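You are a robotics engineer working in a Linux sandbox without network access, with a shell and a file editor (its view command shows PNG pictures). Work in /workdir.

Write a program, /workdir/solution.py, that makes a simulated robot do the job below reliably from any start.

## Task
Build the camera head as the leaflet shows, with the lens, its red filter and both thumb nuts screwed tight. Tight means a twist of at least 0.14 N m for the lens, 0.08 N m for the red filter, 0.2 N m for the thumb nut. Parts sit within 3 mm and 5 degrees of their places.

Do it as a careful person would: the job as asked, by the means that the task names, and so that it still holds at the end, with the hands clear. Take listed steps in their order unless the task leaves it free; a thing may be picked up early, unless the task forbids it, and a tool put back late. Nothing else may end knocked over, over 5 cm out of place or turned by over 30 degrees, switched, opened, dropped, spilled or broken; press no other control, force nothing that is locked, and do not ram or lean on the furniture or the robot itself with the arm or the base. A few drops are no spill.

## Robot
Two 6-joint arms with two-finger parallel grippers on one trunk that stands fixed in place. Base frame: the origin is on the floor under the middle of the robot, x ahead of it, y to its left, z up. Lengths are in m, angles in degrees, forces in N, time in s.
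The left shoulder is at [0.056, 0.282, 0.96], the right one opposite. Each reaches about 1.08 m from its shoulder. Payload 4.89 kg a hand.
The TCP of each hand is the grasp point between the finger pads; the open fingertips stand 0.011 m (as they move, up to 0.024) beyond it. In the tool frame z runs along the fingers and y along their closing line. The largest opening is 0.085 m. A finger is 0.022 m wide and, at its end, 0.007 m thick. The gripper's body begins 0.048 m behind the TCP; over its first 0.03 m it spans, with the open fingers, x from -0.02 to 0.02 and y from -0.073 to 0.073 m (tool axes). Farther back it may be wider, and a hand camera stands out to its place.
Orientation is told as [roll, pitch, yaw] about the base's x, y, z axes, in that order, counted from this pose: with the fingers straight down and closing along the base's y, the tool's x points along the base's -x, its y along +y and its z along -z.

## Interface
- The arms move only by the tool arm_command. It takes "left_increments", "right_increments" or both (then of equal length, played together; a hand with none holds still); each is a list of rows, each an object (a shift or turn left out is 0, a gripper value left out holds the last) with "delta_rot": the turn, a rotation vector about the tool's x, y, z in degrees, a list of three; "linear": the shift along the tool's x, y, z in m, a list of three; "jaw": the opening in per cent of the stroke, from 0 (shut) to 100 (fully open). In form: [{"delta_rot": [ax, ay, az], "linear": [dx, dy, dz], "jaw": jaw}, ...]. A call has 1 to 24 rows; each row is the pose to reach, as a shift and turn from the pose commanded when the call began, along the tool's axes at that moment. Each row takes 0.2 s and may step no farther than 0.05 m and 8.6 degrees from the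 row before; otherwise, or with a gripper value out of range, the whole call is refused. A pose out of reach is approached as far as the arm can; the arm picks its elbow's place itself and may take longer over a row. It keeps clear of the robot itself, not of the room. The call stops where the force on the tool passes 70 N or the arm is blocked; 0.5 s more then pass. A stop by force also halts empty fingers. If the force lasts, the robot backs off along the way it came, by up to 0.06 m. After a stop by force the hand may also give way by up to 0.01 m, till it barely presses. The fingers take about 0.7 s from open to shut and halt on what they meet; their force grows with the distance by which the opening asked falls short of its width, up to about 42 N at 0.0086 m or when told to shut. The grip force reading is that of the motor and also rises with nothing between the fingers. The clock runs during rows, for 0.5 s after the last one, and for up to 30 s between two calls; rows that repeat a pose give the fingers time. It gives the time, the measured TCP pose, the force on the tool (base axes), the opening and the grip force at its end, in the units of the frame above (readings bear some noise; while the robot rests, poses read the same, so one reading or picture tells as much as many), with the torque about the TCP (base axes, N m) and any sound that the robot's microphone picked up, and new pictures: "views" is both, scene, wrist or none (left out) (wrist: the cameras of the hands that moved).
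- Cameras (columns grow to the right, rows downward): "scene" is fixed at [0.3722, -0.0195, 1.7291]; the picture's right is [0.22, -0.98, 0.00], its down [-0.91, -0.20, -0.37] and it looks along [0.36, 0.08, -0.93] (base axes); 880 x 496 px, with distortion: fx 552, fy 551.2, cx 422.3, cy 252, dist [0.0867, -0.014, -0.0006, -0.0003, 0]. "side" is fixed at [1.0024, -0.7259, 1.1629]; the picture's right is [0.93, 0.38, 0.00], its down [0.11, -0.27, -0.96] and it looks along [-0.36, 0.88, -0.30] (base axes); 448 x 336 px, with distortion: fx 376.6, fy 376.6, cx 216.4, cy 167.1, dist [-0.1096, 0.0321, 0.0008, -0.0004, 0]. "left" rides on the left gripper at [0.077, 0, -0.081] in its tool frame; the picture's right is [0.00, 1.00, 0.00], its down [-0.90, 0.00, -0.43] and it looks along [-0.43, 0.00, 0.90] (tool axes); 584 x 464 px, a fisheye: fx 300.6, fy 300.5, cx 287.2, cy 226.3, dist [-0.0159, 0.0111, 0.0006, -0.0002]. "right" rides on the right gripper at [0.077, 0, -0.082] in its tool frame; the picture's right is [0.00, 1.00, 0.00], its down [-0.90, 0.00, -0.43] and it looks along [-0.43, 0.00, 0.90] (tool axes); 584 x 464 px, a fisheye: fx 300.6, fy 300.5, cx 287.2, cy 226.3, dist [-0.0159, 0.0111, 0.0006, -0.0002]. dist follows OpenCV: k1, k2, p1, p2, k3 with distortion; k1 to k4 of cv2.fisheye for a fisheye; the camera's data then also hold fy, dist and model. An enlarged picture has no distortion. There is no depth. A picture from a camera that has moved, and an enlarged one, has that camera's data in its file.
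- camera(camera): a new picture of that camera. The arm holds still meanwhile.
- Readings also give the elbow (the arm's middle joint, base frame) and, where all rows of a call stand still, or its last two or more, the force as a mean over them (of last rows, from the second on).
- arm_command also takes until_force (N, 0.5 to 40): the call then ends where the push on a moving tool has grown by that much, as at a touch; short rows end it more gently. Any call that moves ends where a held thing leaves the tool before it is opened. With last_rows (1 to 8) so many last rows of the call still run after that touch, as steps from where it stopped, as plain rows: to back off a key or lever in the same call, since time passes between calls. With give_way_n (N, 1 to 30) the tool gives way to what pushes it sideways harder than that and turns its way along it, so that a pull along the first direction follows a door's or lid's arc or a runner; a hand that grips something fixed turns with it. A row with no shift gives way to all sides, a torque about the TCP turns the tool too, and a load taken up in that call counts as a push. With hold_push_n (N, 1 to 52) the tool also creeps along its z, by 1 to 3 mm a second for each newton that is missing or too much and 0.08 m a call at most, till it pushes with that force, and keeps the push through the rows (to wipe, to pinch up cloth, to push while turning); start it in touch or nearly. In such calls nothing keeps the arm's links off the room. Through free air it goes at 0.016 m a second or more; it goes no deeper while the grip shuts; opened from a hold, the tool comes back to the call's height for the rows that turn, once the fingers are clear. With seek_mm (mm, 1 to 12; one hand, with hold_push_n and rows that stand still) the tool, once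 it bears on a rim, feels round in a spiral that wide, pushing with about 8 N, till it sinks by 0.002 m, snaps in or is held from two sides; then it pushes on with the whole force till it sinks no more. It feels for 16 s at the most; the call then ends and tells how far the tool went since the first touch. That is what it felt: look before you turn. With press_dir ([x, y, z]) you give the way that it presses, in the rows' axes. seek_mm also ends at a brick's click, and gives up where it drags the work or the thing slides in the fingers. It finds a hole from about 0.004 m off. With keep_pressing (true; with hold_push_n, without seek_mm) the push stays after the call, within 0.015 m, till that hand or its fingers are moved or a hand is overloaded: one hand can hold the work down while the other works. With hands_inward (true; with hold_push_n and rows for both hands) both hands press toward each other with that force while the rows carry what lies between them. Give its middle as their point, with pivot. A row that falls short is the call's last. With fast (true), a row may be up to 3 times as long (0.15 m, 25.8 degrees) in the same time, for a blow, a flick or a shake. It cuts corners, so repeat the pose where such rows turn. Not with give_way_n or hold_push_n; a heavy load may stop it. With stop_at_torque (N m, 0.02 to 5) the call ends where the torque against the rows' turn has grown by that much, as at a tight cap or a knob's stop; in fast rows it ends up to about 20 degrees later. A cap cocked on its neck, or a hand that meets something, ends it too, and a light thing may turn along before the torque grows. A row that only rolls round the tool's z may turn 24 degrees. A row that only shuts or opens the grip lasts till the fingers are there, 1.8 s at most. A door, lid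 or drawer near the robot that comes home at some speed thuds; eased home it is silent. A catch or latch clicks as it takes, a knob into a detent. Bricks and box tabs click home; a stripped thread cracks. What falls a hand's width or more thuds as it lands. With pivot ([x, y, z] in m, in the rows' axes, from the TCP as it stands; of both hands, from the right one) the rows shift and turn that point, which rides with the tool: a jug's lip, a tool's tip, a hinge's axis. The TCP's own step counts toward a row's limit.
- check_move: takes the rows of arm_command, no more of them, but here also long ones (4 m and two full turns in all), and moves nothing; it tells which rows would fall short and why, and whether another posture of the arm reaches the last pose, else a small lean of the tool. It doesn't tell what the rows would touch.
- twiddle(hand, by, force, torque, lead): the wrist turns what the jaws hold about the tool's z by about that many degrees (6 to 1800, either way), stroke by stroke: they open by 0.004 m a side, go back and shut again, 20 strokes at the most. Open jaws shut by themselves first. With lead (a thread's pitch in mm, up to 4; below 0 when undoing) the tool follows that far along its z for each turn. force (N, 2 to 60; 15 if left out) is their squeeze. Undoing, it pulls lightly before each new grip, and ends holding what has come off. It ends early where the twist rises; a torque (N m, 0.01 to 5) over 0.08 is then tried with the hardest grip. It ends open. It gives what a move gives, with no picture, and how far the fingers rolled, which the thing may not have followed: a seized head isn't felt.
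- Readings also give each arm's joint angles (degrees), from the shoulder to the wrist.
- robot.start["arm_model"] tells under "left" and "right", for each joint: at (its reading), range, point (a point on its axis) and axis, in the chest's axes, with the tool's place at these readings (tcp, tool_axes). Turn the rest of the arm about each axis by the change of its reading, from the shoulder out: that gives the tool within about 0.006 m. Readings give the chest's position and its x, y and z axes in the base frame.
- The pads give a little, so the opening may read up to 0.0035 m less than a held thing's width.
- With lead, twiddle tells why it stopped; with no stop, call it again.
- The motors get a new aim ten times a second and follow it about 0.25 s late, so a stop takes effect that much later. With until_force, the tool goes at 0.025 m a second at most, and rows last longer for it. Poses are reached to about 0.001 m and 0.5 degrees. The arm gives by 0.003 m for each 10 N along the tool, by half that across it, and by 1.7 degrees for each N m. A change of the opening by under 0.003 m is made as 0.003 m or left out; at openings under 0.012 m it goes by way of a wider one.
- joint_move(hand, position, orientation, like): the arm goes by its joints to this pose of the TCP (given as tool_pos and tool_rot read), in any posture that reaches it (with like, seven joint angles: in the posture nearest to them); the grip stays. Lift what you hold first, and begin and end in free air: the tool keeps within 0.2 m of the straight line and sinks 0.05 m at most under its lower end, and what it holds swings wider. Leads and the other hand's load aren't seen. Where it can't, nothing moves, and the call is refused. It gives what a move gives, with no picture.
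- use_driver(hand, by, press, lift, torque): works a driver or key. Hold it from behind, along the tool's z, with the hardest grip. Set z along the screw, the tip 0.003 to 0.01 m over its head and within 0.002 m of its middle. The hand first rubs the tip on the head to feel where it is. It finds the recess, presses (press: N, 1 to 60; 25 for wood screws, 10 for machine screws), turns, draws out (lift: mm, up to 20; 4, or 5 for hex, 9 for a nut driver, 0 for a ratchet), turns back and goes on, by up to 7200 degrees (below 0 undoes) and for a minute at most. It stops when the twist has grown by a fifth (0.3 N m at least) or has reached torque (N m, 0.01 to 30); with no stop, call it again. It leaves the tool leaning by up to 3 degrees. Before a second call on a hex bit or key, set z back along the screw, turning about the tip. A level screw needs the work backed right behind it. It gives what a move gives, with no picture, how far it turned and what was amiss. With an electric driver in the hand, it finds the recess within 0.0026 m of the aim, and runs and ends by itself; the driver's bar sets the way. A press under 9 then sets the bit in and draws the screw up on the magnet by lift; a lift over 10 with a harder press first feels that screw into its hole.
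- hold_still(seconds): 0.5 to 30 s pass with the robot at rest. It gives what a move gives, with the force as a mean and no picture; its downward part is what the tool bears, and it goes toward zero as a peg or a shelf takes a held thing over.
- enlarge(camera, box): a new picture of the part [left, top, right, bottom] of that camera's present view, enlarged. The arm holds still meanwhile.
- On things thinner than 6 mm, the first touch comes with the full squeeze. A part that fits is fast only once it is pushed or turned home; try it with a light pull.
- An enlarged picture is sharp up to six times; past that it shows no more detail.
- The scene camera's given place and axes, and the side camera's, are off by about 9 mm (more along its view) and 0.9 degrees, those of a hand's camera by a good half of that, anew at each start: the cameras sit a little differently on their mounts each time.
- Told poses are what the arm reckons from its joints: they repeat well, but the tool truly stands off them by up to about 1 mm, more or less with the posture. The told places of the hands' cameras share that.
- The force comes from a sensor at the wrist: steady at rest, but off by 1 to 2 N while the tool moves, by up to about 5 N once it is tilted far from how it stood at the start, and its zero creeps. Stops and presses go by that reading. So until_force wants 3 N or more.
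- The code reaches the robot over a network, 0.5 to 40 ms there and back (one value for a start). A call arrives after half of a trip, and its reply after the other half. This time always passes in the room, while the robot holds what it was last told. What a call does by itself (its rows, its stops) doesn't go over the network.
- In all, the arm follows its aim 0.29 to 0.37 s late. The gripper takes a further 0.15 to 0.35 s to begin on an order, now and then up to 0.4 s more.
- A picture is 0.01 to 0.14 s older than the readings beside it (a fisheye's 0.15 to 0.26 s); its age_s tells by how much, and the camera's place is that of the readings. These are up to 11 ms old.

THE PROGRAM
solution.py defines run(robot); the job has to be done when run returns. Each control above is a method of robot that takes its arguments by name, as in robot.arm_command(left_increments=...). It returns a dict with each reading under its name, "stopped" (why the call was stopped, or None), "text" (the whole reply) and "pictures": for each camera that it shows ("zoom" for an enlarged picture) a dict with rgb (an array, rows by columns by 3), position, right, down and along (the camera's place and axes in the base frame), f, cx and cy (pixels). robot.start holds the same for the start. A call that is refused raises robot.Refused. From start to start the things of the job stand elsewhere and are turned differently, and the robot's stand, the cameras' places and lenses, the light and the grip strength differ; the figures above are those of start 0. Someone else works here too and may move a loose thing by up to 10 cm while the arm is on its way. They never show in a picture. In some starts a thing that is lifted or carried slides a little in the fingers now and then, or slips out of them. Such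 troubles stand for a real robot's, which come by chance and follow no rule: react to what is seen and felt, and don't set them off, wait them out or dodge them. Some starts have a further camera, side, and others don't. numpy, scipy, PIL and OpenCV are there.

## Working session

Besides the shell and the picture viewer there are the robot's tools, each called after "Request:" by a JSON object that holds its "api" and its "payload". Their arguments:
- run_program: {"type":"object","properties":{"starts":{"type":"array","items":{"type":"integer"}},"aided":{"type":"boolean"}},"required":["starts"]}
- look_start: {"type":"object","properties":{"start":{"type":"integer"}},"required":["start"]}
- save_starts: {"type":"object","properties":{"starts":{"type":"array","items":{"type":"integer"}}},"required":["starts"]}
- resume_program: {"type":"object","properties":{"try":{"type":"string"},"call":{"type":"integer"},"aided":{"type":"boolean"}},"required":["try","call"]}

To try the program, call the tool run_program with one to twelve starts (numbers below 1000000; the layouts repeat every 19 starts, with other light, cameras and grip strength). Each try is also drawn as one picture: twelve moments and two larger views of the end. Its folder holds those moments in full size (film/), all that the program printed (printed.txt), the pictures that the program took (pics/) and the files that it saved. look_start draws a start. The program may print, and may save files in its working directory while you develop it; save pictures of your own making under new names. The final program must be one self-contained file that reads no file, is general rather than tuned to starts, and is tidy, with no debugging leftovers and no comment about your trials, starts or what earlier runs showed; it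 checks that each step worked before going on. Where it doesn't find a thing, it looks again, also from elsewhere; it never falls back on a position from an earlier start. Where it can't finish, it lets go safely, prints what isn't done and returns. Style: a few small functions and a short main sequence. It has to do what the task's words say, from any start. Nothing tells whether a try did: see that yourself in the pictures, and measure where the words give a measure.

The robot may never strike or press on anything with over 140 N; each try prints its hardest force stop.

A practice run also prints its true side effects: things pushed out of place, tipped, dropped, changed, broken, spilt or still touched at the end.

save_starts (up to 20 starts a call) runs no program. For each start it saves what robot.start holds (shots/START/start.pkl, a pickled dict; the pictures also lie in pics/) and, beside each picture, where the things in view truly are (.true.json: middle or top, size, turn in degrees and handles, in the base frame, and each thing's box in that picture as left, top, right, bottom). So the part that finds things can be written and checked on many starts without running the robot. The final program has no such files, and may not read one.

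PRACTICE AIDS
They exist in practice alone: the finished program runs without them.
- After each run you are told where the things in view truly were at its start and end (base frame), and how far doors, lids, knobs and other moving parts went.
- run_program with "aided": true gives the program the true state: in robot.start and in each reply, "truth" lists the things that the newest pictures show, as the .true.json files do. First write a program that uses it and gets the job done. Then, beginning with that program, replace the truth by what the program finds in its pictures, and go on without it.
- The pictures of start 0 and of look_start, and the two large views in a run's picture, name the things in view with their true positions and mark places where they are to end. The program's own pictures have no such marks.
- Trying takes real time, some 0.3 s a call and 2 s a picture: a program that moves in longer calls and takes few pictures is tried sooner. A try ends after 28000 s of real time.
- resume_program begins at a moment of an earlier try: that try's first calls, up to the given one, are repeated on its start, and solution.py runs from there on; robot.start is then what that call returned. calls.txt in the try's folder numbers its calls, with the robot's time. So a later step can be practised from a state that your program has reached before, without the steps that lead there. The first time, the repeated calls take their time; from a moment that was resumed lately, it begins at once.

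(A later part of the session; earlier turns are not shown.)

```bash
cd /workdir; cat src/c_hand.py src/d_bench.py src/e_find.py
```

```text
# ---------------------------------------------------------------- the arms

UPPER_ARM, FOREARM, WRIST_SIDE, WRIST_LINK, WRIST_TO_TCP = 0.425, 0.392, 0.134, 0.1, 0.242
STROKE = 0.085
CAMERA_MOUNT = Pose(np.array([0.077, 0, -0.0815]), turn(-Y * 25.5) @ turn(Z * 90))
Posture = namedtuple("Posture", "elbow knee bend wrist roll")


def fingertip(opening):
    """How far the fingertips stand beyond the TCP; they swing on an arc."""
    return np.sqrt(0.057 ** 2 - (opening / 2 - 0.005) ** 2) - 0.0326


@cache
def hand_balls(opening):
    """Balls (x, y, z, radius) in the tool's axes that cover fingers, gripper and camera."""
    tip, pad = fingertip(opening), opening / 2
    balls = [(x, side * (pad + y), tip - z, 0) for x in (-0.011, -0.004, 0.004, 0.011) for y in (0, 0.0075)
             for z in (0, 0.01, 0.02, 0.03) for side in (1, -1)]
    for side, share in product((1, -1), (0, 0.33, 0.67, 1)):
        balls.append((0, side * np.interp(share, (0, 1), (pad + 0.014, 0.056)), np.interp(share, (0, 1), (tip - 0.045, -0.08)), 0.017))
    balls += [(0, 0, z, 0.044) for z in (-0.092, -0.12, -0.15, -0.18)]
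    return np.array(balls + [(0.081, 0, -0.094, 0.032), (0.052, 0, -0.108, 0.016), (-0.045, 0, -0.088, 0.03)])


class Hand:
    def __init__(self, robot, side):
        self.robot, self.side = robot, side
        self.sign = 1 if side == "left" else -1
        self.shoulder = np.add(robot.start["arm_model"][side]["point"][0], robot.start["chest position"])
        self.fisheye = robot.start["pictures"][side]
        self.mount = CAMERA_MOUNT
        self.home = Pose(np.array([0.36, 0.53 * self.sign, 1.15]), FINGERS_DOWN)
        self.read(robot.start)

    def read(self, reply):
        own = lambda name: np.array(reply[f"{self.side}_{name}"])
        self.tool = Pose(own("tool_pos"), Rotation.from_euler("xyz", own("tool_rot"), True).as_matrix() @ FINGERS_DOWN)
        self.opening = float(own("gripper_width"))
        return reply

    def posture(self, tool, reserve=0.008):
        """Elbow, wrist points and wrist roll for a tool pose, or None out of reach."""
        wrist = tool.p - WRIST_TO_TCP * tool.axis
        ray = wrist - self.shoulder
        if norm(ray[:2]) < 0.2:
            return None
        across = level(heading(ray) + 90 + self.sign * np.degrees(np.arcsin(WRIST_SIDE / norm(ray[:2]))))
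        link = cross(tool.axis, across)
        bend = wrist - WRIST_LINK * unit(link)
        knee = bend + self.sign * WRIST_SIDE * across
        span = norm(knee - self.shoulder)
        roll = np.degrees(np.arctan2(link @ tool.R[:, 1], -link @ tool.R[:, 0]))
        fold = self.sign * across @ tool.axis
        if not (-0.95 < fold < 0.8 and 0.2 < span < UPPER_ARM + FOREARM - reserve and abs(roll) < 168):
            return None
        chord = (knee - self.shoulder) / span
        along = (span ** 2 + UPPER_ARM ** 2 - FOREARM ** 2) / (2 * span)
        elbow = self.shoulder + along * chord + np.sqrt(UPPER_ARM ** 2 - along ** 2) * cross(chord, across)
        return Posture(elbow, knee, bend, wrist, roll)

    def balls(self, tool, opening):
        """Balls (x, y, z, radius) that cover hand and arm, or None out of reach."""
        posture = self.posture(tool)
        if posture is None:
            return None
        elbow, knee, bend, wrist, _ = posture
        arm = [wrist + 0.02 * tool.axis, wrist - 0.02 * tool.axis, bend, (bend + knee) / 2, *np.linspace(knee, elbow, 6),
               *np.linspace(elbow, self.shoulder, 5) + bend - knee]
        hand = hand_balls(round(opening, 3))
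        return np.c_[np.vstack([tool(hand[:, :3]), arm]), np.r_[hand[:, 3], [0.065] * len(arm)]]

    def shortfall(self, tool, reserve=0.008):
        """The least shift towards the shoulder, of some centimetres at most, that brings a tool pose within reach."""
        shifts = np.outer(np.arange(0, 0.045, 0.002), -level(heading(tool.p - self.shoulder)))
        return next((shift for shift in shifts if self.posture(tool.moved(shift), reserve)), shifts[0])

    def outward(self, point):
        """The axis about which fingers at that point lean away from the shoulder."""
        return level(heading(point - self.shoulder) - 90)

    def split(self, tool):
        """A tool pose as place, lean and yaw, the yaw counted as the wrist has to wind."""
        lean = swing(-Z, tool.axis)
        yaw = heading(-(turn(-lean) @ tool.R)[:, 0])
        posture = self.posture(tool, 0)
        ahead = heading(tool.p - self.shoulder) - (posture.roll if posture else 0)
        return np.r_[tool.p, lean, ahead + wrap(yaw - ahead)]

    @staticmethod
    def path(a, b, step=0.04):
        """Tool poses between two split ones, eased in and out."""
        count = max(norm(b[:3] - a[:3]) / step, (norm(b[3:6] - a[3:6]) + abs(b[6] - a[6])) / 8)
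        pace = np.minimum(np.arange(1, int(count) + 4), 2.0)
        pace = np.minimum(pace, pace[::-1])
        mixes = [a + (b - a) * share for share in np.cumsum(pace) / pace.sum()] if count > 1e-3 else [b]
        return [Pose(m[:3], turn(m[3:6]) @ fingers_down(m[6])) for m in mixes]

    def command(self, rows, **options):
        """Plays the rows; gives the reason if they were stopped."""
        stopped = self.read(self.robot.arm_command(**{f"{self.side}_increments": rows}, **options))["stopped"]
        if stopped and "left the tool" in stopped:
            raise Failed("it slipped out of the fingers")
        return stopped

    def play(self, poses):
        for first in range(0, len(poses), 22):
            back = self.tool.inverse()
            steps = [back @ pose for pose in poses[first:first + 22]]
            rows = [{"linear": s.p.tolist(), "delta_rot": turn_of(s.R).tolist()} for s in steps]
            stopped = self.command(rows + rows[-1:] * 2)
            if stopped:
                raise Failed(stopped)

    def move(self, goal, step=0.04):
        self.play(self.path(self.split(self.tool), self.split(goal), step))

    def holds(self, shape):
        return -0.0045 < self.opening - shape.width < 0.002

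    def rest(self):
        self.read(self.robot.hold_still(seconds=1))

    def twiddle(self, by, lead, torque):
        """Turns what is between the fingers; gives how far they rolled and whether the twist rose to torque."""
        reply = self.read(self.robot.twiddle(hand=self.side, by=by, force=15, lead=lead, torque=float(torque)))
        return abs(reply["fingers rolled"]), "twist" in (reply["stopped"] or "")

    def jaws(self, opening):
        self.command([{"jaw": float(np.clip(opening / STROKE, 0, 1) * 100)}])

    def settle(self, goal, point=(0, 0, 0)):
        """Goes to the goal, most exactly with that point of the tool. The arm leaves out tiny steps, so it comes in by longer ones."""
        aside = goal.nudged(np.array([0, 0, -3, 0, 0, 1.5]))
        self.move(goal)
        for _ in range(4):
            if norm(turn_of(self.tool.R.T @ goal.R)) > 0.35:
                self.play([aside, aside, goal])
        for share in (1, 0.6, 0.5):
            miss = self.tool.R.T @ (goal(point) - self.tool(point))
            if norm(miss) > 0.3 * MM:
                self.command([{"linear": (share * miss - Z * back).tolist()} for back in (0.003, 0.003, 0, 0)])

    def feel(self, shift, force):
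        """Goes slowly along shift; tells whether it touched something."""
        rows = min(int(norm(shift) / 0.005) + 1, 24)
        steps = [{"linear": (self.tool.R.T @ shift * (row + 1) / rows).tolist()} for row in range(rows)]
        return bool(self.command(steps, until_force=force))

    def look(self, point, radius):
        """An enlarged picture of what lies within radius of point."""
        seen = (self.tool @ self.mount).inverse()(point)
        focal, size = self.fisheye["f"], self.fisheye["rgb"].shape[1::-1]
        pixel = [self.fisheye["cx"], self.fisheye["cy"]] + unit(seen[:2]) * np.radians(angle(seen, Z)) * focal
        half = focal * max(np.arctan(radius / norm(seen)), 0.165)
        pixel = np.clip(pixel, half / 2, np.array(size) - half / 2)
        box = np.clip([pixel - half, pixel + half], 0, size).astype(int).ravel().tolist()
        picture = self.robot.enlarge(camera=self.side, box=box)["pictures"]["zoom"]
        return View.of(picture, Pose(self.tool.p, camera_pose(picture).R @ CAMERA_MOUNT.R.T), self.mount)


# ---------------------------------------------------------------- the bench and the way round it

def distance_to(things, points):
    return np.min([shape.distance(pose.inverse()(points)) for shape, pose in things], 0)


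class Part:
    """A thing and its pose; held is its pose in the tool's axes while it is carried, pitch that of a thread it is on."""

    def __init__(self, shape, pose=None):
        self.shape, self.pose, self.held, self.pitch = shape, pose, None, 0

    @property
    def middle(self):
        return self.pose(self.shape.middle)


class Bench:
    """What is known of the bench, and the hand that works at it. head is the body's shape with all built onto it so far."""

    def __init__(self, robot):
        self.robot, self.to_do, self.head, self.parts, self.used_spots = robot, list(SEATS), BODY, [], []
        self.hand, self.idle = Hand(robot, "right"), Hand(robot, "left")
        self.lookouts = cycle((None, self.hand, None, self.idle))
        self.board = self.body = self.leaflet = None

    @property
    def load(self):
        return next((part for part in self.parts if part.held), None)

    def things(self, spare=None):
        """Shapes and poses of all that stands on board and table, but for the spared part and the load."""
        parts = [(part.shape, part.pose) for part in self.parts if part.pose and part is not spare and not part.held]
        return [(PEGS, self.board), (self.head, self.body), (EASEL, self.leaflet)] + parts

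    def room(self, balls, spare=None):
        """The least distance from the balls (x, y, z, radius) to anything."""
        idle = self.idle.balls(self.idle.home, STROKE)[-30:]
        to_idle = (norm(balls[:, None, :3] - idle[:, :3]) - idle[:, 3] - 0.025).min(1)
        to_things = distance_to([(BOARD, self.board), (SURROUNDINGS, self.board)] + self.things(spare), balls[:, :3])
        return (np.minimum(to_idle, to_things) - balls[:, 3]).min()

    def clearance(self, tools, opening=None, spare=None, laden=True):
        """The least room that arm and load have at these tool poses; below zero out of reach."""
        balls = [self.hand.balls(tool, self.hand.opening if opening is None else opening) for tool in tools]
        if any(some is None for some in balls):
            return -1
        if laden and self.load:
            hull = self.load.held(self.load.shape.hull[::5])
            balls += [np.c_[tool(hull), np.zeros(len(hull))] for tool in tools]
        return self.room(np.vstack(balls), spare)

    def via(self, end, height, ease, lean):
        """A split pose raised to that height; to stay in reach it is eased towards the board's front or leans outward."""
        hub = self.board([0, -0.1, height])
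        return np.r_[end[:2] + ease * (hub[:2] - end[:2]), max(end[2], hub[2]),
                     end[3:6] * (1 - ease) + self.hand.outward(end[:3]) * lean, end[6]]

    def route(self, start, goal):
        """The lowest clear way between two tool poses, if possible with room for a load to slide down in the fingers."""
        ends, ways = [self.hand.split(tool) for tool in (start, goal)], []
        wanted = min(0.026 if self.load else 0.015, self.clearance([start]), self.clearance([goal])) - 0.001
        detours = (0, 0), (0.15, 0), (0, 12), (0, 25), (0.4, 0), (1, 0)
        for (ease, lean), height in product(detours, (0, 0.08, 0.12, 0.16, 0.2, 0.25, 0.32)):
            stops = [ends[0], *(self.via(end, height, ease, lean) for end in ends), ends[1]]
            legs = [(a, b) for a, b in zip(stops, stops[1:]) if norm(a - b) > 1e-4]
            ways.append((self.clearance([goal] + [tool for leg in legs for tool in self.hand.path(*leg, 0.012)]), legs))
            if ways[-1][0] > wanted:
                break
        room, legs = max(ways, key=lambda way: way[0])
        if room <= min(wanted, wanted / 2):
            raise Failed("no clear way for the arm")
        return [tool for leg in legs for tool in self.hand.path(*leg)]

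    def travel(self, goal):
        hand = self.hand
        for _ in range(2):
            hand.play(self.route(hand.tool.moved(hand.shortfall(hand.tool)), goal))
            if norm(hand.tool.p - goal.p) < 0.003:
                break

    def stations(self, point, distance, count, slant=10):
        """Clear tool poses that look at point from unlike sides, as near to slant (degrees from above) as may be."""
        options = []
        for azimuth, tilt in product(range(0, 360, 15), (0, 10, 20, 30, 40, 50)):
            R = turn(Z * azimuth) @ turn(-Y * tilt) @ FINGERS_DOWN
            ray = R @ turn(-Y * 10) @ Z
            tool = Pose(point - ray * distance - R @ CAMERA_MOUNT.p, R)
            posture = self.hand.posture(tool, 0.02)
            if posture:
                options.append((abs(tilt + 10 - slant) + abs(posture.roll) / 12, tool, ray))
        chosen = []
        for _, tool, ray in sorted(options, key=lambda option: option[0]):
            if len(chosen) < count and all(angle(ray, other) > 24 for _, other in chosen) and self.clearance([tool]) > 0.025:
                chosen.append((tool, ray))
        return [tool for tool, _ in chosen]

    def easiest(self, tools, room=0.008, **options):
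        """Of the tool poses that have room, the one that leans and winds the wrist least."""
        tools = [tool for tool in tools if self.clearance([tool], **options) > room]
        if not tools:
            raise Failed("the camera body is out of reach")
        return min(tools, key=lambda tool: angle(tool.axis, -Z) * 20 + abs(self.hand.posture(tool).roll))

    def above(self, place, yaws=(90, -90)):
        """A tool pose at that place on the body, fingers down at one of the yaws, leaning only if it must."""
        point = self.body(place)
        return self.easiest(Pose(point, turn(self.hand.outward(point) * lean) @ self.body.R @ fingers_down(yaw))
                            for lean in range(-30, 45, 5) for yaw in yaws)

    def views(self, point, radius, distance=0.2, count=2, slant=20):
        """Goes and looks at point from several sides."""
        for tool in self.stations(point, distance, count, slant):
            self.travel(tool)
            yield self.hand.look(point, radius)


# ---------------------------------------------------------------- finding things

def spun(R, span, step):
    """R turned about its z by up to span degrees either way."""
    return [R @ turn(Z * yaw) for yaw in np.arange(-span, span, step)]


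def overview(bench, ahead):
    """A view of all that lies ahead: the scene camera's, and every other time that of a raised hand. Parks both hands."""
    for hand in (bench.hand, bench.idle):
        hand.move(hand.tool.moved(Z * 0.03))
        hand.move(hand.home)
    hand = next(bench.lookouts)
    if hand:
        hand.move(Pose(np.array([0.5, 0.15 * hand.sign, 1.22]), FINGERS_DOWN))
        view = hand.look(ahead, 0.55)
        hand.move(hand.home)
        return view
    box = [0, 0, *bench.robot.start["pictures"]["scene"]["rgb"].shape[1::-1]]
    picture = bench.robot.enlarge(camera="scene", box=box)["pictures"]["zoom"]
    return View.of(picture, camera_pose(picture))


def find_bench(bench):
    """Finds board, body and leaflet roughly, and picks the nearer hand to work with."""
    ahead = np.array([0.7, 0, BOARD_TOP])
    views = [overview(bench, ahead)]
    _, board = recognise(BOARD, ahead, spun(np.eye(3), 90, 2), views, 0.55, 5 * MM, [Z])
    board = board if board.R[:, 1] @ board.p > 0 else board @ upright((0, 0, 0), 180)
    score, body = recognise(BODY, board(BODY.middle), spun(board.R, 90, 6), views, 0.15, 2.5 * MM, [Z])
    if score < 0.45:
        raise Failed("no board with a camera body on it shows")
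    leanings = [R @ turn(-X * 30) for R in spun(board.R, 27, 3)]
    _, leaflet = max((recognise(LEAFLET, board([x, 0.3, 0.121]), leanings, views, 0.1, 6 * MM, [Z * 0.87 - Y * 0.5])
                      for x in (-0.15, 0, 0.15)), key=lambda found: found[0])
    bench.board, bench.body, bench.leaflet = board, body, leaflet
    bench.hand, bench.idle = sorted((bench.hand, bench.idle), key=lambda hand: norm(hand.shoulder - body.p) + 0.1 * hand.sign)


def body_in(view, head, body, doubt):
    """The body's pose as one view shows it, of its two alike ways round the one nearer to body; doubt is that in its height (mm)."""
    _, seen = recognise(head, body(head.middle), spun(body.R, 90, 4), [view], 0.12, 1.2 * MM, [Z])
    seen = fit(head, seen, [view], (8, 8, doubt, doubt / 8, doubt / 8, 2), (4, 4, 3, 3, 2, 1.5, 1, 0.7))
    return upright(seen.p, heading(body.R[:, 0]) + wrap(2 * heading(body.R.T @ seen.R[:, 0])) / 2)


def sight_marks(hand, body, marks):
    """Enlarges each of these marks of the body; gives view, place and pixel of those that show well."""
    for mark, place in marks:
        view = hand.look(body(place), 0.02)
        _, pose = recognise(mark, body(place), [body.R], [view], 4 * MM, 0.2 * MM)
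        pose = fit(mark, pose, [view], (1, 1, 0, 0, 0, 0), (0.4, 0.3, 0.25))
        if agreement(mark, pose, [view], 0.25) > 0.45:
            yield view, place, view.pixels(pose.p)


def resect(body, mount, sightings, leeway):
    """The body's pose and the camera's mount that explain the sightings best, and the misfits left (mm)."""
    def misfit(change):
        errors = []
        for view, place, pixel in sightings:
            view.mount, point = mount.nudged(change[6:]), body.nudged(change[:6])(place)
            errors += list((view.pixels(point) - pixel) / view.scale(point) / MM)
        return np.r_[errors, 0.1 * change / (np.array(leeway) + 1e-3)]

    result = least_squares(misfit, np.zeros(12), loss="soft_l1", f_scale=0.1)
    return body.nudged(result.x[:6]), mount.nudged(result.x[6:]), abs(result.fun[:-12])


def calibrate(bench):
    """Finds how the camera sits on the hand, and the body's pose, from views of the body from far and near."""
    hand, body, sightings = bench.hand, bench.body, []
    bench.parts = [Part(SPACER, bench.board @ upright(peg.origin)) for peg in PEGS.solids]
    leeway = (10, 10, 10, 0.1, 0.1, 3, 10, 10, 10, 1, 1, 1)
    for count, slant in ((2, 20), (1, 50)):
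        for view in bench.views(body(Z * 0.07), 0.11, 0.2, count, slant):
            body = body_in(view, BODY, body, 8)
            sightings += sight_marks(hand, body, MARKS)
    body, hand.mount, _ = resect(body, CAMERA_MOUNT, sightings, leeway)
    shift = body.p - bench.body.p
    bench.board, bench.leaflet, bench.body = bench.board.moved(shift), bench.leaflet.moved(shift), body
    for (_, stud), yaws in zip(MARKS, ((0, 20, -20), (180, 160, 200))):
        bench.travel(bench.above(stud + Z * 0.04, yaws))
        sightings += sight_marks(hand, body, MARKS)
    bench.body, hand.mount, misfits = resect(body, CAMERA_MOUNT, sightings, leeway)
    if len(sightings) < 9 or np.median(misfits) > 0.2:
        raise Failed("the views of the camera body disagree")


def attitudes(shape, tilts, step):
    """Turns of a part with its axis at these tilts from upright, about step degrees apart."""
    if shape is RING:
        return [turn(Z * yaw) @ turn(X * tilt) for tilt in tilts if tilt % 180 == 0 for yaw in range(0, 180, step)]
    return [turn(Z * yaw) @ turn(X * tilt) for tilt in tilts
            for yaw in np.arange(0, 360, step / max(np.sin(np.radians(tilt)), 1e-3))]


def tone(shape, image):
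    """How much each pixel looks like the part: brass for a nut, dark for the lens, else unlike the ground."""
    red, green, blue = cv2.split(image)
    ratio = image / (cv2.medianBlur(np.uint8(255 * np.nan_to_num(image, nan=np.nanmedian(image))), 61) + 1.0) * 255
    tones = {NUT: (np.minimum(red, green) - blue) / (green + blue + 0.01) / 0.2, LENS: (1 - ratio[..., 0]) / 0.35}
    return np.nan_to_num(np.clip(tones.get(shape, abs(1 - ratio[..., 1]) / 0.3), 0, 1))


def blot_out(image, view, solid, pose):
    points = pose(np.vstack([points for points, _ in solid.edges(Z, 0.01)]))
    hull = cv2.convexHull(np.int32(view.pixels(points[view.camera.inverse()(points)[:, 2] > 0.02])))
    cv2.fillConvexPoly(image, hull, 0)
    cv2.polylines(image, [hull], True, 0, 3)


def blobs(bench, shape, seen):
    """Likeness, middle and view of the blobs in the views seen that might be such a part, apart from known things."""
    known = [(solid, part.pose) for part in bench.parts if part.pose and (shape is not NUT or part.shape is NUT)
             for solid in part.shape.solids]
    known += [(LEAFLET.solids[0], bench.leaflet)] + [(solid, bench.body) for solid in bench.head.solids[1:]]
    grain, half = 2 * MM, 100
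    for place, view in seen:
        flat = view.levelled(place, grain, half)
        likeness = tone(shape, flat.image)
        for solid, pose in known:
            blot_out(likeness, flat, solid, pose)
        near, far = (cv2.GaussianBlur(likeness, (0, 0), share * shape.width / grain) for share in (0.3, 0.9))
        likeness = 1.2 * near - 2 * far
        for row, column in np.argwhere((likeness == cv2.dilate(likeness, np.ones((15, 15)))) & (likeness > 0.04)):
            yield likeness[row, column], place + [(column - half) * grain, (half - row) * grain, shape.height / 2], view


def candidates(bench, shape, seen):
    """Distinct poses at which a part of that shape may lie, likeliest first. The ring is told by its outline alone."""
    if shape is RING:
        seeds, radius = [(0, place + shape.middle, view) for place, view in seen], 0.18
    else:
        seeds, radius = sorted(blobs(bench, shape, seen), key=lambda seed: -seed[0])[:40 if shape is SPACER else 12], 0.7 * shape.reach
    found, poses = [], []
    for likeness, middle, view in seeds:
        score, pose = recognise(shape, middle, attitudes(shape, (0, 40, 90, 180), 12), [view], radius,
                                max(1.2 * MM, shape.reach / 40), shape.freedoms)
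        found.append((score + likeness / 2, pose))
    for score, pose in sorted(found, key=lambda entry: -entry[0]):
        if score > 0.45 and all(norm(pose(shape.middle) - other(shape.middle)) > 0.02 for other in poses):
            poses.append(pose)
    return poses


def sweep(bench, places):
    """Views from high up of these places (x, y in the board's axes)."""
    places = [bench.board([x, y, 0]) for x, y in places]
    return [(place, view) for place in places for view in bench.views(place, 0.17, 0.35, 1, 10)]


WHOLE_BOARD = [(x, -0.08) for x in (0.3, 0.1, -0.1, -0.3)] + [(x, 0.15) for x in (-0.3, -0.1, 0.1, 0.3)]


def survey(bench):
    """Looks over the board, puts board and leaflet right and finds the loose parts."""
    seen = sweep(bench, WHOLE_BOARD)
    views = [view for _, view in seen]
    bench.board = fit(BOARD, bench.board, views, (8, 8, 0, 0, 0, 1.5), (12, 8, 5, 3, 2))
    if agreement(BOARD, bench.board, views, 3) < 0.4:
        raise Failed("the board isn't where it seemed to be")
    bench.leaflet = fit(LEAFLET, bench.leaflet, views, (10, 10, 5, 1, 1.5, 1.5), (15, 10, 6, 4, 2))
    bench.parts = [Part(SPACER, bench.board @ upright(peg.origin)) for peg in PEGS.solids]
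    for shape in (RING, NUT, NUT, FILTER, LENS):
        bench.parts.append(Part(shape, *candidates(bench, shape, seen)[:1]))
    for part in bench.parts[len(PEGS.solids):]:
        locate(bench, part)


def close_fit(bench, part, middle, R, views):
    """Fits the part from a rough pose; gives its pose and a score, lower if it floats or sinks, 0 inside the head or its twin."""
    shape = part.shape
    _, pose = recognise(shape, middle, [R], views, shape.reach / 4, shape.reach / 45, shape.freedoms)
    pose = fit(shape, pose, views, (3, 3, 3, 5, 5, 5 * (shape is RING)), (1.5, 1, 0.7, 0.5, 0.35, 0.35))
    lookalikes = [thing for thing in bench.things(part) if thing[0] in (shape, bench.head)]
    if shape is not RING and distance_to(lookalikes, pose(shape.middle)) < -4.5 * MM:
        return 0, pose
    gap = bench.room(np.c_[pose(shape.hull), np.zeros(len(shape.hull))], part)
    return agreement(shape, pose, views) - 0.12 * min(abs(gap) / 0.004, 1) ** 2, pose


def measure(bench, part):
    """Looks at the part from near and fits it in all attitudes, either end up; gives the score of the best fit."""
    shape, found = part.shape, [(0, part.pose)]
    views = list(bench.views(part.middle, shape.reach + 0.02))
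    for tilts in ((0, 20), (75, 90, 105), (40, 55), (160, 180), (125, 140)):
        turns = attitudes(shape, tilts, 12)
        if turns and len(views) > 1 and max(score for score, _ in found) < 0.62:
            _, rough = recognise(shape, part.middle, turns, views, 0.02, min(shape.reach / 22, 2 * MM), shape.freedoms)
            found += [close_fit(bench, part, rough(shape.middle), rough.R @ turn(X * flip), views) for flip in (0, 180)]
    score, pose = max(found, key=lambda entry: entry[0])
    if shape is SPACER and pose.axis[2] < 0:
        pose = shape.flipped(pose)
    if score and angle(pose.axis, Z) < 4:
        pose = shape.about(pose(shape.middle), turn(swing(pose.axis, Z)) @ pose.R)
        pose = fit(shape, pose, views, (1, 1, 1, 0, 0, shape is RING), (0.5, 0.35))
    part.pose = pose
    return score


def whereabouts(bench, part):
    """Poses at which to look for the part: its last one, round that, on board and table, and fallen onto the head."""
    last, seat = [[bench.board.inverse()(part.middle)[:2]]] if part.pose else [], bench.to_do[0]
    yield from [part.pose] * len(last)
    for places in last + [WHOLE_BOARD, [(x * 1.5, y * 1.5) for x, y in WHOLE_BOARD]]:
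        part.pose = None
        yield from candidates(bench, part.shape, sweep(bench, places))[:3]
    for place in [seat.place] + [Z * BLOCK_TOP] * (part.shape is RING):
        yield bench.body @ upright(place)


def locate(bench, part):
    """Measures the part wherever it is now; a poor likeness counts only once no good one has shown anywhere."""
    for least_score in (0.47, 0.39):
        for part.pose in whereabouts(bench, part):
            if measure(bench, part) > least_score:
                return
        part.pose = None
    raise Failed(f"the {part.shape.name} is nowhere to be seen")


def sight_body(bench, head):
    """Measures the body's pose anew from where the hand is, finely by its bare stud tips; tells how far it had moved."""
    hand, before = bench.hand, bench.body
    view = hand.look(before(Z * 0.06), 0.12)
    body = body_in(view, head, before, 0)
    body = body.moved(Z * (before.p - body.p))
    bare = [(mark, place) for mark, place in MARKS[:2] if head.distance(place + Z * MM) > 0]
    sightings = list(sight_marks(hand, body, bare))
    if bare and not sightings or agreement(head, body, [view], 0.7) < 0.15:
        raise Failed("the camera body doesn't show")
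    bench.body = resect(body, hand.mount, sightings, (2, 2, 0, 0, 0, 1) + (0,) * 6)[0]
    return norm(bench.body.p - before.p)
```

```bash
cd /workdir; cat src/f_handle.py src/g_build.py src/h_main.py
```

```text
# ---------------------------------------------------------------- picking up and setting down

APPROACH, LIFT, HOVER = 0.045, 0.045, STUD_TOP + 0.027
BITES = [(0, 1), (0, 0.6)] + [(side * aside * MM, depth) for aside, depth in ((6, 1), (6, 0.5), (9, 0.3), (9, 0)) for side in (1, -1)]
RESTS = (0,), (90, -90)  # the tilts of a part that stands, and of one that lies
Grip = namedtuple("Grip", "pose tool opening straight")


def backed(tool, distance=APPROACH):
    return tool.moved(-tool.axis * distance)


def hold(shape, spin, tilt, aside, depth):
    """The tool's pose in the part's axes; with tilt and aside 0 and depth 1 it takes the part straight from its top."""
    R = fingers_down(spin) @ turn(Y * tilt)
    return Pose(Z * (shape.height - shape.grip / 2) - R @ [aside, 0, fingertip(shape.width) - depth * shape.grip / 2], R)


def can_retake(bench, part, pose):
    """Whether the part, were it at pose, could be taken from its top or, if it lies, at a slant to stand it up."""
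    tools = (pose @ hold(part.shape, spin, 50 * (pose.axis[2] < 0.9), 0, 1) for spin in range(0, 360, 10))
    return any(bench.clearance([tool, backed(tool)], min(part.shape.width + 0.024, STROKE), part, False) > 2 * MM
               for tool in tools if angle(tool.axis, -Z) < 41 and bench.hand.posture(tool, 0.02))


def free_spots(bench, part):
    """Places on the board with room round them and within easy reach, best first; those not used yet are preferred."""
    spots = bench.board([(x, y, 0) for x in np.arange(-0.26, 0.27, 0.02) for y in np.arange(-0.11, 0.12, 0.02)])
    room = distance_to(bench.things(part), spots + Z * 0.01) - part.shape.reach
    cost = 0.15 * norm(spots - bench.body.p) + 0.1 * norm(spots - bench.hand.shoulder) - np.minimum(room, 0.07)
    cost += sum(0.03 * (norm(spots - used) < 0.07) for used in bench.used_spots)
    chosen = []
    for spot in spots[np.argsort(cost)]:
        if len(chosen) < 5 and all(norm(spot - other) > 0.07 for other in chosen) and can_retake(bench, part, upright(spot)):
            chosen.append(spot)
    return chosen


def set_down_pose(bench, part, held, spots, tilts, drop):
    """A tool pose that rests the part so held on a spot, or by drop above it, its axis at one of the tilts; or None."""
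    shape, opening = part.shape, min(part.shape.width + 0.014, STROKE)
    unspin = turn(Z * (90 - heading(held.R[1])))
    for tilt, spot in product(tilts, spots):
        R = turn(Y * tilt) @ unspin
        rest = Pose(-R @ shape.middle * [1, 1, 0] + Z * (drop - (shape.hull @ R[2]).min()), R)
        tools = [upright(spot, yaw) @ rest @ held.inverse() for yaw in range(0, 360, 15)]
        tools = [tool for tool in tools if angle(tool.axis, -Z) < 75 and bench.hand.posture(tool, 0.02)]
        for tool in sorted(tools, key=lambda tool: abs(bench.hand.posture(tool).roll)):
            near = [tool, backed(tool, 0.02), backed(tool), tool.moved(Z * 0.02)]
            if (all(bench.clearance(near, width, part, False) > 1 * MM for width in (shape.width, opening + 0.01))
                    and can_retake(bench, part, (tool @ held).moved(-Z * drop))):
                return tool
    return None


def grip_options(bench, part):
    """The grips within reach, best first, each with its tilt, aside and depth. Either end of a lying spacer may be its top."""
    shape, options = part.shape, []
    poses = [part.pose] + [shape.flipped(part.pose)] * bool(shape is SPACER and part.pose.axis[2] < 0.7)
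    for pose, spin, tilt in product(poses, range(0, 360, 10), range(-180, 180, 10)):
        tool = pose @ hold(shape, spin, tilt, 0, 1)
        lean, posture = angle(tool.axis, -Z), bench.hand.posture(tool)
        if lean < 66 and posture:
            cost = (lean ** 2 + min(tilt ** 2, 6000)) / 60 + abs(posture.roll) / 15 + 60 * abs(tool.R[2, 1])
            cost += 40 * abs(np.sin(np.radians(spin))) * (shape is RING)
            for (rank, bite), (tier, gap) in product(enumerate(BITES), enumerate((0.024, 0.014, 0.007))):
                straight = tilt == rank == 0
                options.append((cost + 15 * tier + 12 * rank - 150 * straight, spin, (tilt, *bite), gap, straight, pose))
    for _, spin, way, gap, straight, pose in sorted(options, key=lambda option: option[:4]):
        yield Grip(pose, pose @ hold(shape, spin, *way), min(shape.width + gap, STROKE), straight), way


def choose_grip(bench, part):
    """The best clear grip: straight from the top if that can be, else one with which to stand or lay the part elsewhere."""
    shape, spots = part.shape, free_spots(bench, part)

    def is_clear(tool, opening):
        checks = ([tool], opening), ([backed(tool, 0.02), backed(tool)], opening), ([tool, tool.moved(Z * LIFT)], shape.width, part)
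        return all(bench.clearance(*check) > 1.2 * MM for check in checks)

    @cache
    def can_set_down(way, *rest):
        return set_down_pose(bench, part, hold(shape, 0, *way).inverse(), spots, *rest) is not None

    clear = ((grip, way) for grip, way in grip_options(bench, part) if is_clear(grip.tool, grip.opening))
    for rest, options in zip(product(RESTS, (0, 4 * MM)), tee(clear, 4)):
        for grip, way in options:
            if grip.straight or can_set_down(way, *rest):
                return grip._replace(opening=min(grip.opening, shape.width + 0.014))
    bench.parts.sort(key=lambda other: other is part)  # its twin may be in the way, so that one is tried next
    raise Failed(f"no clear grip on the {shape.name}")


def pick(bench, part, grip):
    hand, shape = bench.hand, part.shape
    hand.jaws(grip.opening)
    bench.travel(backed(grip.tool))
    view = hand.look(part.middle, shape.reach + 0.01)
    pose = fit(shape, grip.pose, [view], (0.5, 0.5, 0.1, 0, 0, 0.5 * (shape is RING)), (1, 0.7, 0.5, 0.35))
    if agreement(shape, pose, [view]) < 0.25:
        raise Failed(f"the {shape.name} has been moved")
    tool, part.pose = pose @ grip.pose.inverse() @ grip.tool, pose
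    hand.settle(backed(tool, shape.grip + 0.008))
    if hand.feel(tool.p - hand.tool.p, 6):
        hand.move(backed(tool))
        raise Failed(f"the fingers met something at the {shape.name}")
    hand.settle(tool)
    held = hand.tool.inverse() @ pose
    hand.jaws(0)
    if not hand.holds(shape):
        hand.jaws(grip.opening)
        hand.move(backed(tool))
        raise Failed(f"the grip on the {shape.name} missed")
    if part.pitch:
        unscrew(hand, part)
    part.held = shape.about(held(shape.middle) * [1, 0, 1], held.R @ turn(Z * (heading(held.R[1]) - 90) * (shape is not RING)))
    lift(bench, part)


def unscrew(hand, part):
    for _ in range(4):
        hand.twiddle(-1800, -part.pitch, 0.4)
        if hand.holds(part.shape):
            part.pitch = 0
            return
    raise Failed(f"the {part.shape.name} won't come off its thread")


def lift(bench, part):
    """Raises the held part straight up, clear of the studs if it is over the body."""
    foot = bench.body.inverse()(bench.hand.tool(part.held.p))
    rise = max(HOVER - foot[2], 0) if (abs(foot[:2]) < (0.08, 0.045)).all() else LIFT
    bench.hand.move(bench.hand.tool.moved(Z * rise), 0.015)


def regard(bench, part):
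    """Measures how the part sits in the fingers; tells how far it has slid since that was last done."""
    hand, shape, before = bench.hand, part.shape, part.held
    view = hand.look(hand.tool(part.held(shape.middle)), shape.reach + 0.008)
    pinch = upright(Z * (shape.height - shape.grip / 2))
    guesses = ((view.carrier @ part.held @ pinch).moved(-Z * drop) @ Pose(np.zeros(3), turn(Y * tilt)) @ pinch.inverse()
               for drop in np.arange(-3 * MM, shape.grip, 3 * MM) for tilt in range(-28, 29, 7))
    score, pose = best_fit(shape, guesses, [view], (1, 0.3, 1, 0.3, 2, 2 * (shape is RING)))
    if score < 0.35:
        raise Failed(f"the {shape.name} doesn't show in the fingers")
    part.held = view.carrier.inverse() @ pose
    return norm(part.held(shape.hull) - before(shape.hull)).max()


def let_go(bench, part):
    hand = bench.hand
    part.pose, part.held = hand.tool @ part.held, None
    hand.jaws(part.shape.width + 0.014)
    hand.move(backed(hand.tool), 0.02)


def set_down(bench, part):
    """Rests the held part on a free spot, upright if the grip allows; tries another spot where it meets something."""
    hand = bench.hand
    for last_try in (False, False, True):
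        spots = free_spots(bench, part)
        tools = (set_down_pose(bench, part, part.held, spots, *rest) for rest in product(RESTS, (0, 3 * MM, 6 * MM)))
        tool = next(filter(None, tools), None)
        if not tool:
            break
        rest = tool @ part.held
        bench.used_spots.append(rest.p)
        bench.travel(tool.moved(Z * LIFT))
        with suppress(Failed):
            regard(bench, part)
        tool = rest @ part.held.inverse()
        if bench.clearance([tool], laden=False) > 0:
            hand.settle(tool.moved(Z * LIFT))
            hand.feel(-Z * (LIFT + 0.008), 4)
            if last_try or hand.tool.p[2] < tool.p[2] + 0.005:
                return let_go(bench, part)
            hand.move(tool.moved(Z * LIFT))
    raise Failed(f"no place to set the {part.shape.name} down")


def fetch(bench, part):
    """Ends with the part held straight from its top, by way of free spots where it lies awkwardly."""
    for _ in range(4):
        locate(bench, part)
        grip = choose_grip(bench, part)
        pick(bench, part, grip)
        if grip.straight:
            return
        set_down(bench, part)
    raise Failed(f"the {part.shape.name} won't stand upright")


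# ---------------------------------------------------------------- putting it together

def draw_near(bench):
    """Slides the body towards the robot by its lens mount, should a seat be too far off to be served from straight above."""
    hand = bench.hand
    tools = [bench.body @ upright([*seat.place[:2], HOVER]) @ hold(seat.shape, 90, 0, 0, 1) for seat in SEATS]
    shift = max((hand.shortfall(tool, 0.009) for tool in tools), key=norm)
    if shift.any():
        hand.jaws(MOUNT_RIM.width + 0.014)
        over = bench.above(Z * HOVER, (45, -135))
        bench.travel(over)
        hand.settle(over.moved(Z * (MOUNT_TOP - 7 * MM + fingertip(MOUNT_RIM.width) - HOVER)))
        hand.jaws(0)
        hand.move(hand.tool.moved(unit(shift) * min(norm(shift) + 0.01, 0.046)), 0.005)
        hand.jaws(MOUNT_RIM.width + 0.014)
        hand.move(Pose(np.r_[hand.tool.p[:2], over.p[2]], over.R))
        sight_body(bench, BODY)


def in_line(bench, part, seat, height, yaws):
    """The easiest tool pose that holds the part in line with its seat, its foot at that height."""
    place = np.r_[seat.place[:2], height]
    return bench.easiest((bench.body @ upright(place, yaw) @ part.held.inverse() for yaw in yaws), 2 * MM, laden=False)


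def foot_height(bench, part):
    return bench.hand.tool(part.held.p)[2] - bench.body.p[2]


def present(bench, part, seat):
    """Holds the part over its seat and measures both from there."""
    for _ in range(3):
        bench.travel(in_line(bench, part, seat, HOVER, (90, -90)))
        if sight_body(bench, bench.head) < 0.01:
            break
    regard(bench, part)


def aim(bench, part, seat):
    """Brings the part in line just above its seat, and looks whether it has slid in the fingers on the way."""
    hand, yaws = bench.hand, (0, 180) if part.shape is RING else (90, -90)
    for first in (True, False, False, False):
        if angle(part.held.axis, -Z) > (2.5 if seat.pitch else 10) or seat.pitch and norm(part.held.p[:2]) > 1.2 * MM:
            break
        if first:
            hand.move(in_line(bench, part, seat, HOVER, yaws))
        hand.settle(in_line(bench, part, seat, seat.entry + 0.004, yaws), part.held.p)
        if regard(bench, part) < 1 * MM:
            return
    raise Failed(f"the {part.shape.name} has slid in the fingers")


def insert(bench, part, seat):
    """Lowers the part until it rests in its seat or on its thread."""
    hand = bench.hand
    for _ in range(6):
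        height = foot_height(bench, part)
        hand.feel(-Z * (height - seat.place[2] + 0.004), 4)
        if not hand.holds(part.shape) or part.shape is not SPACER and regard(bench, part) > 4 * MM:
            break
        if foot_height(bench, part) < (seat.entry - 0.3 * MM if seat.pitch else seat.place[2] + 2 * MM):
            return
        if foot_height(bench, part) > height - 1 * MM:
            hand.command([{}] * 4, hold_push_n=6, seek_mm=2)
    raise Failed(f"the {part.shape.name} doesn't go in")


def square_up(hand, place):
    """Sets the open hand straight down over the place again; turning off centre would drag the body along."""
    hand.settle(Pose(np.r_[place[:2], hand.tool.p[2]], turn(swing(hand.tool.axis, -Z)) @ hand.tool.R))


def screw(bench, part, seat):
    """Runs the part down its thread, then tightens it with as much margin over the least twist as the grip bears."""
    hand, turned, due = bench.hand, 0, bench.body @ upright(seat.place)
    part.pose, part.held, part.pitch = hand.tool @ part.held, None, seat.pitch
    for _ in range(int((seat.entry - seat.place[2]) / MM / seat.pitch) + 3):
        rolled, snug = hand.twiddle(360, seat.pitch, 0.1)
        turned += rolled
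        if snug and turned < 540:
            raise Failed(f"the {part.shape.name} has jammed on its thread")
        square_up(hand, due.p)
        if snug and any(hand.twiddle(22, seat.pitch, seat.twist + margin)[1] for margin in np.linspace(0.06, 0, 7)):
            part.pose = due
            return hand.move(backed(hand.tool), 0.02)
    raise Failed(f"the {part.shape.name} doesn't get tight")


def confirm(bench, seat):
    """Looks whether the part sits in its seat, from several sides if need be, and counts it to the head."""
    shape, head = seat.shape, bench.head.joined(seat.shape, seat.place)
    for yaw in (90, 45, 135):
        with suppress(Failed):
            bench.travel(bench.above(np.r_[seat.place[:2], HOVER + 0.03], (yaw, yaw - 180)))
            sight_body(bench, head)
            due = bench.body @ upright(seat.place)
            view = bench.hand.look(due(shape.middle), shape.reach + 0.01)
            score, pose = best_fit(shape, (due.moved(Z * rise * MM) for rise in (0, 2.5, 5)), [view], (0.2, 0.2, 2, 1, 1, 0.3))
            off = due.inverse() @ pose
            if score > 0.45 and norm(off.p[:2]) < 2 * MM and -4 * MM < off.p[2] < 2.5 * MM and norm(turn_of(off.R)) < 3:
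                bench.head = head
                return
    raise Failed(f"the {shape.name} doesn't sit right")


def install(bench, seat):
    part = next(part for part in bench.parts if part.shape is seat.shape)
    fetch(bench, part)
    present(bench, part, seat)
    aim(bench, part, seat)
    insert(bench, part, seat)
    if seat.pitch:
        screw(bench, part, seat)
    else:
        let_go(bench, part)
    confirm(bench, seat)
    bench.parts.remove(part)


# ---------------------------------------------------------------- the job

def get_bearings(bench):
    find_bench(bench)
    calibrate(bench)
    survey(bench)
    draw_near(bench)


def recover(bench):
    """Frees the hand after a failed step. A part still held is set down; one that was lost is expected below the hand."""
    hand, part = bench.hand, bench.load
    hand.rest()
    if part and hand.holds(part.shape):
        lift(bench, part)
        return set_down(bench, part)
    if part:
        below = hand.tool(part.held(part.shape.middle))
        part.pose, part.held = upright([*below[:2], bench.board.p[2]]), None
    hand.jaws(hand.opening + 0.006)
    hand.move(hand.tool.moved(Z * max(BOARD_TOP + HOVER + 0.03 - hand.tool.p[2], 0.01)), 0.02)


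def persist(bench, step, *details):
    """Does a step, starting it over where it fails; tells whether it was done."""
    for attempt in range(8):
        try:
            if attempt:
                recover(bench)
            step(bench, *details)
            return True
        except (Failed, bench.robot.Refused, cv2.error, ValueError) as trouble:
            print(f"{step.__name__}: {trouble}")
    return False


def withdraw(bench):
    """Leaves the hand empty and clear of the work."""
    with suppress(Failed):
        recover(bench)
    if bench.load:
        bench.hand.feel(Z * (BOARD_TOP - bench.hand.tool.p[2]), 4)
        let_go(bench, bench.load)
    if bench.board:
        bench.travel(bench.hand.home)


def run(robot):
    bench = Bench(robot)
    if persist(bench, get_bearings):
        while bench.to_do and persist(bench, install, bench.to_do[0]):
            bench.to_do.pop(0)
    persist(bench, withdraw)
    missing = ", ".join(seat.shape.name for seat in bench.to_do)
    print(f"Not fitted: {missing}" if missing else "The camera head is built.")
```

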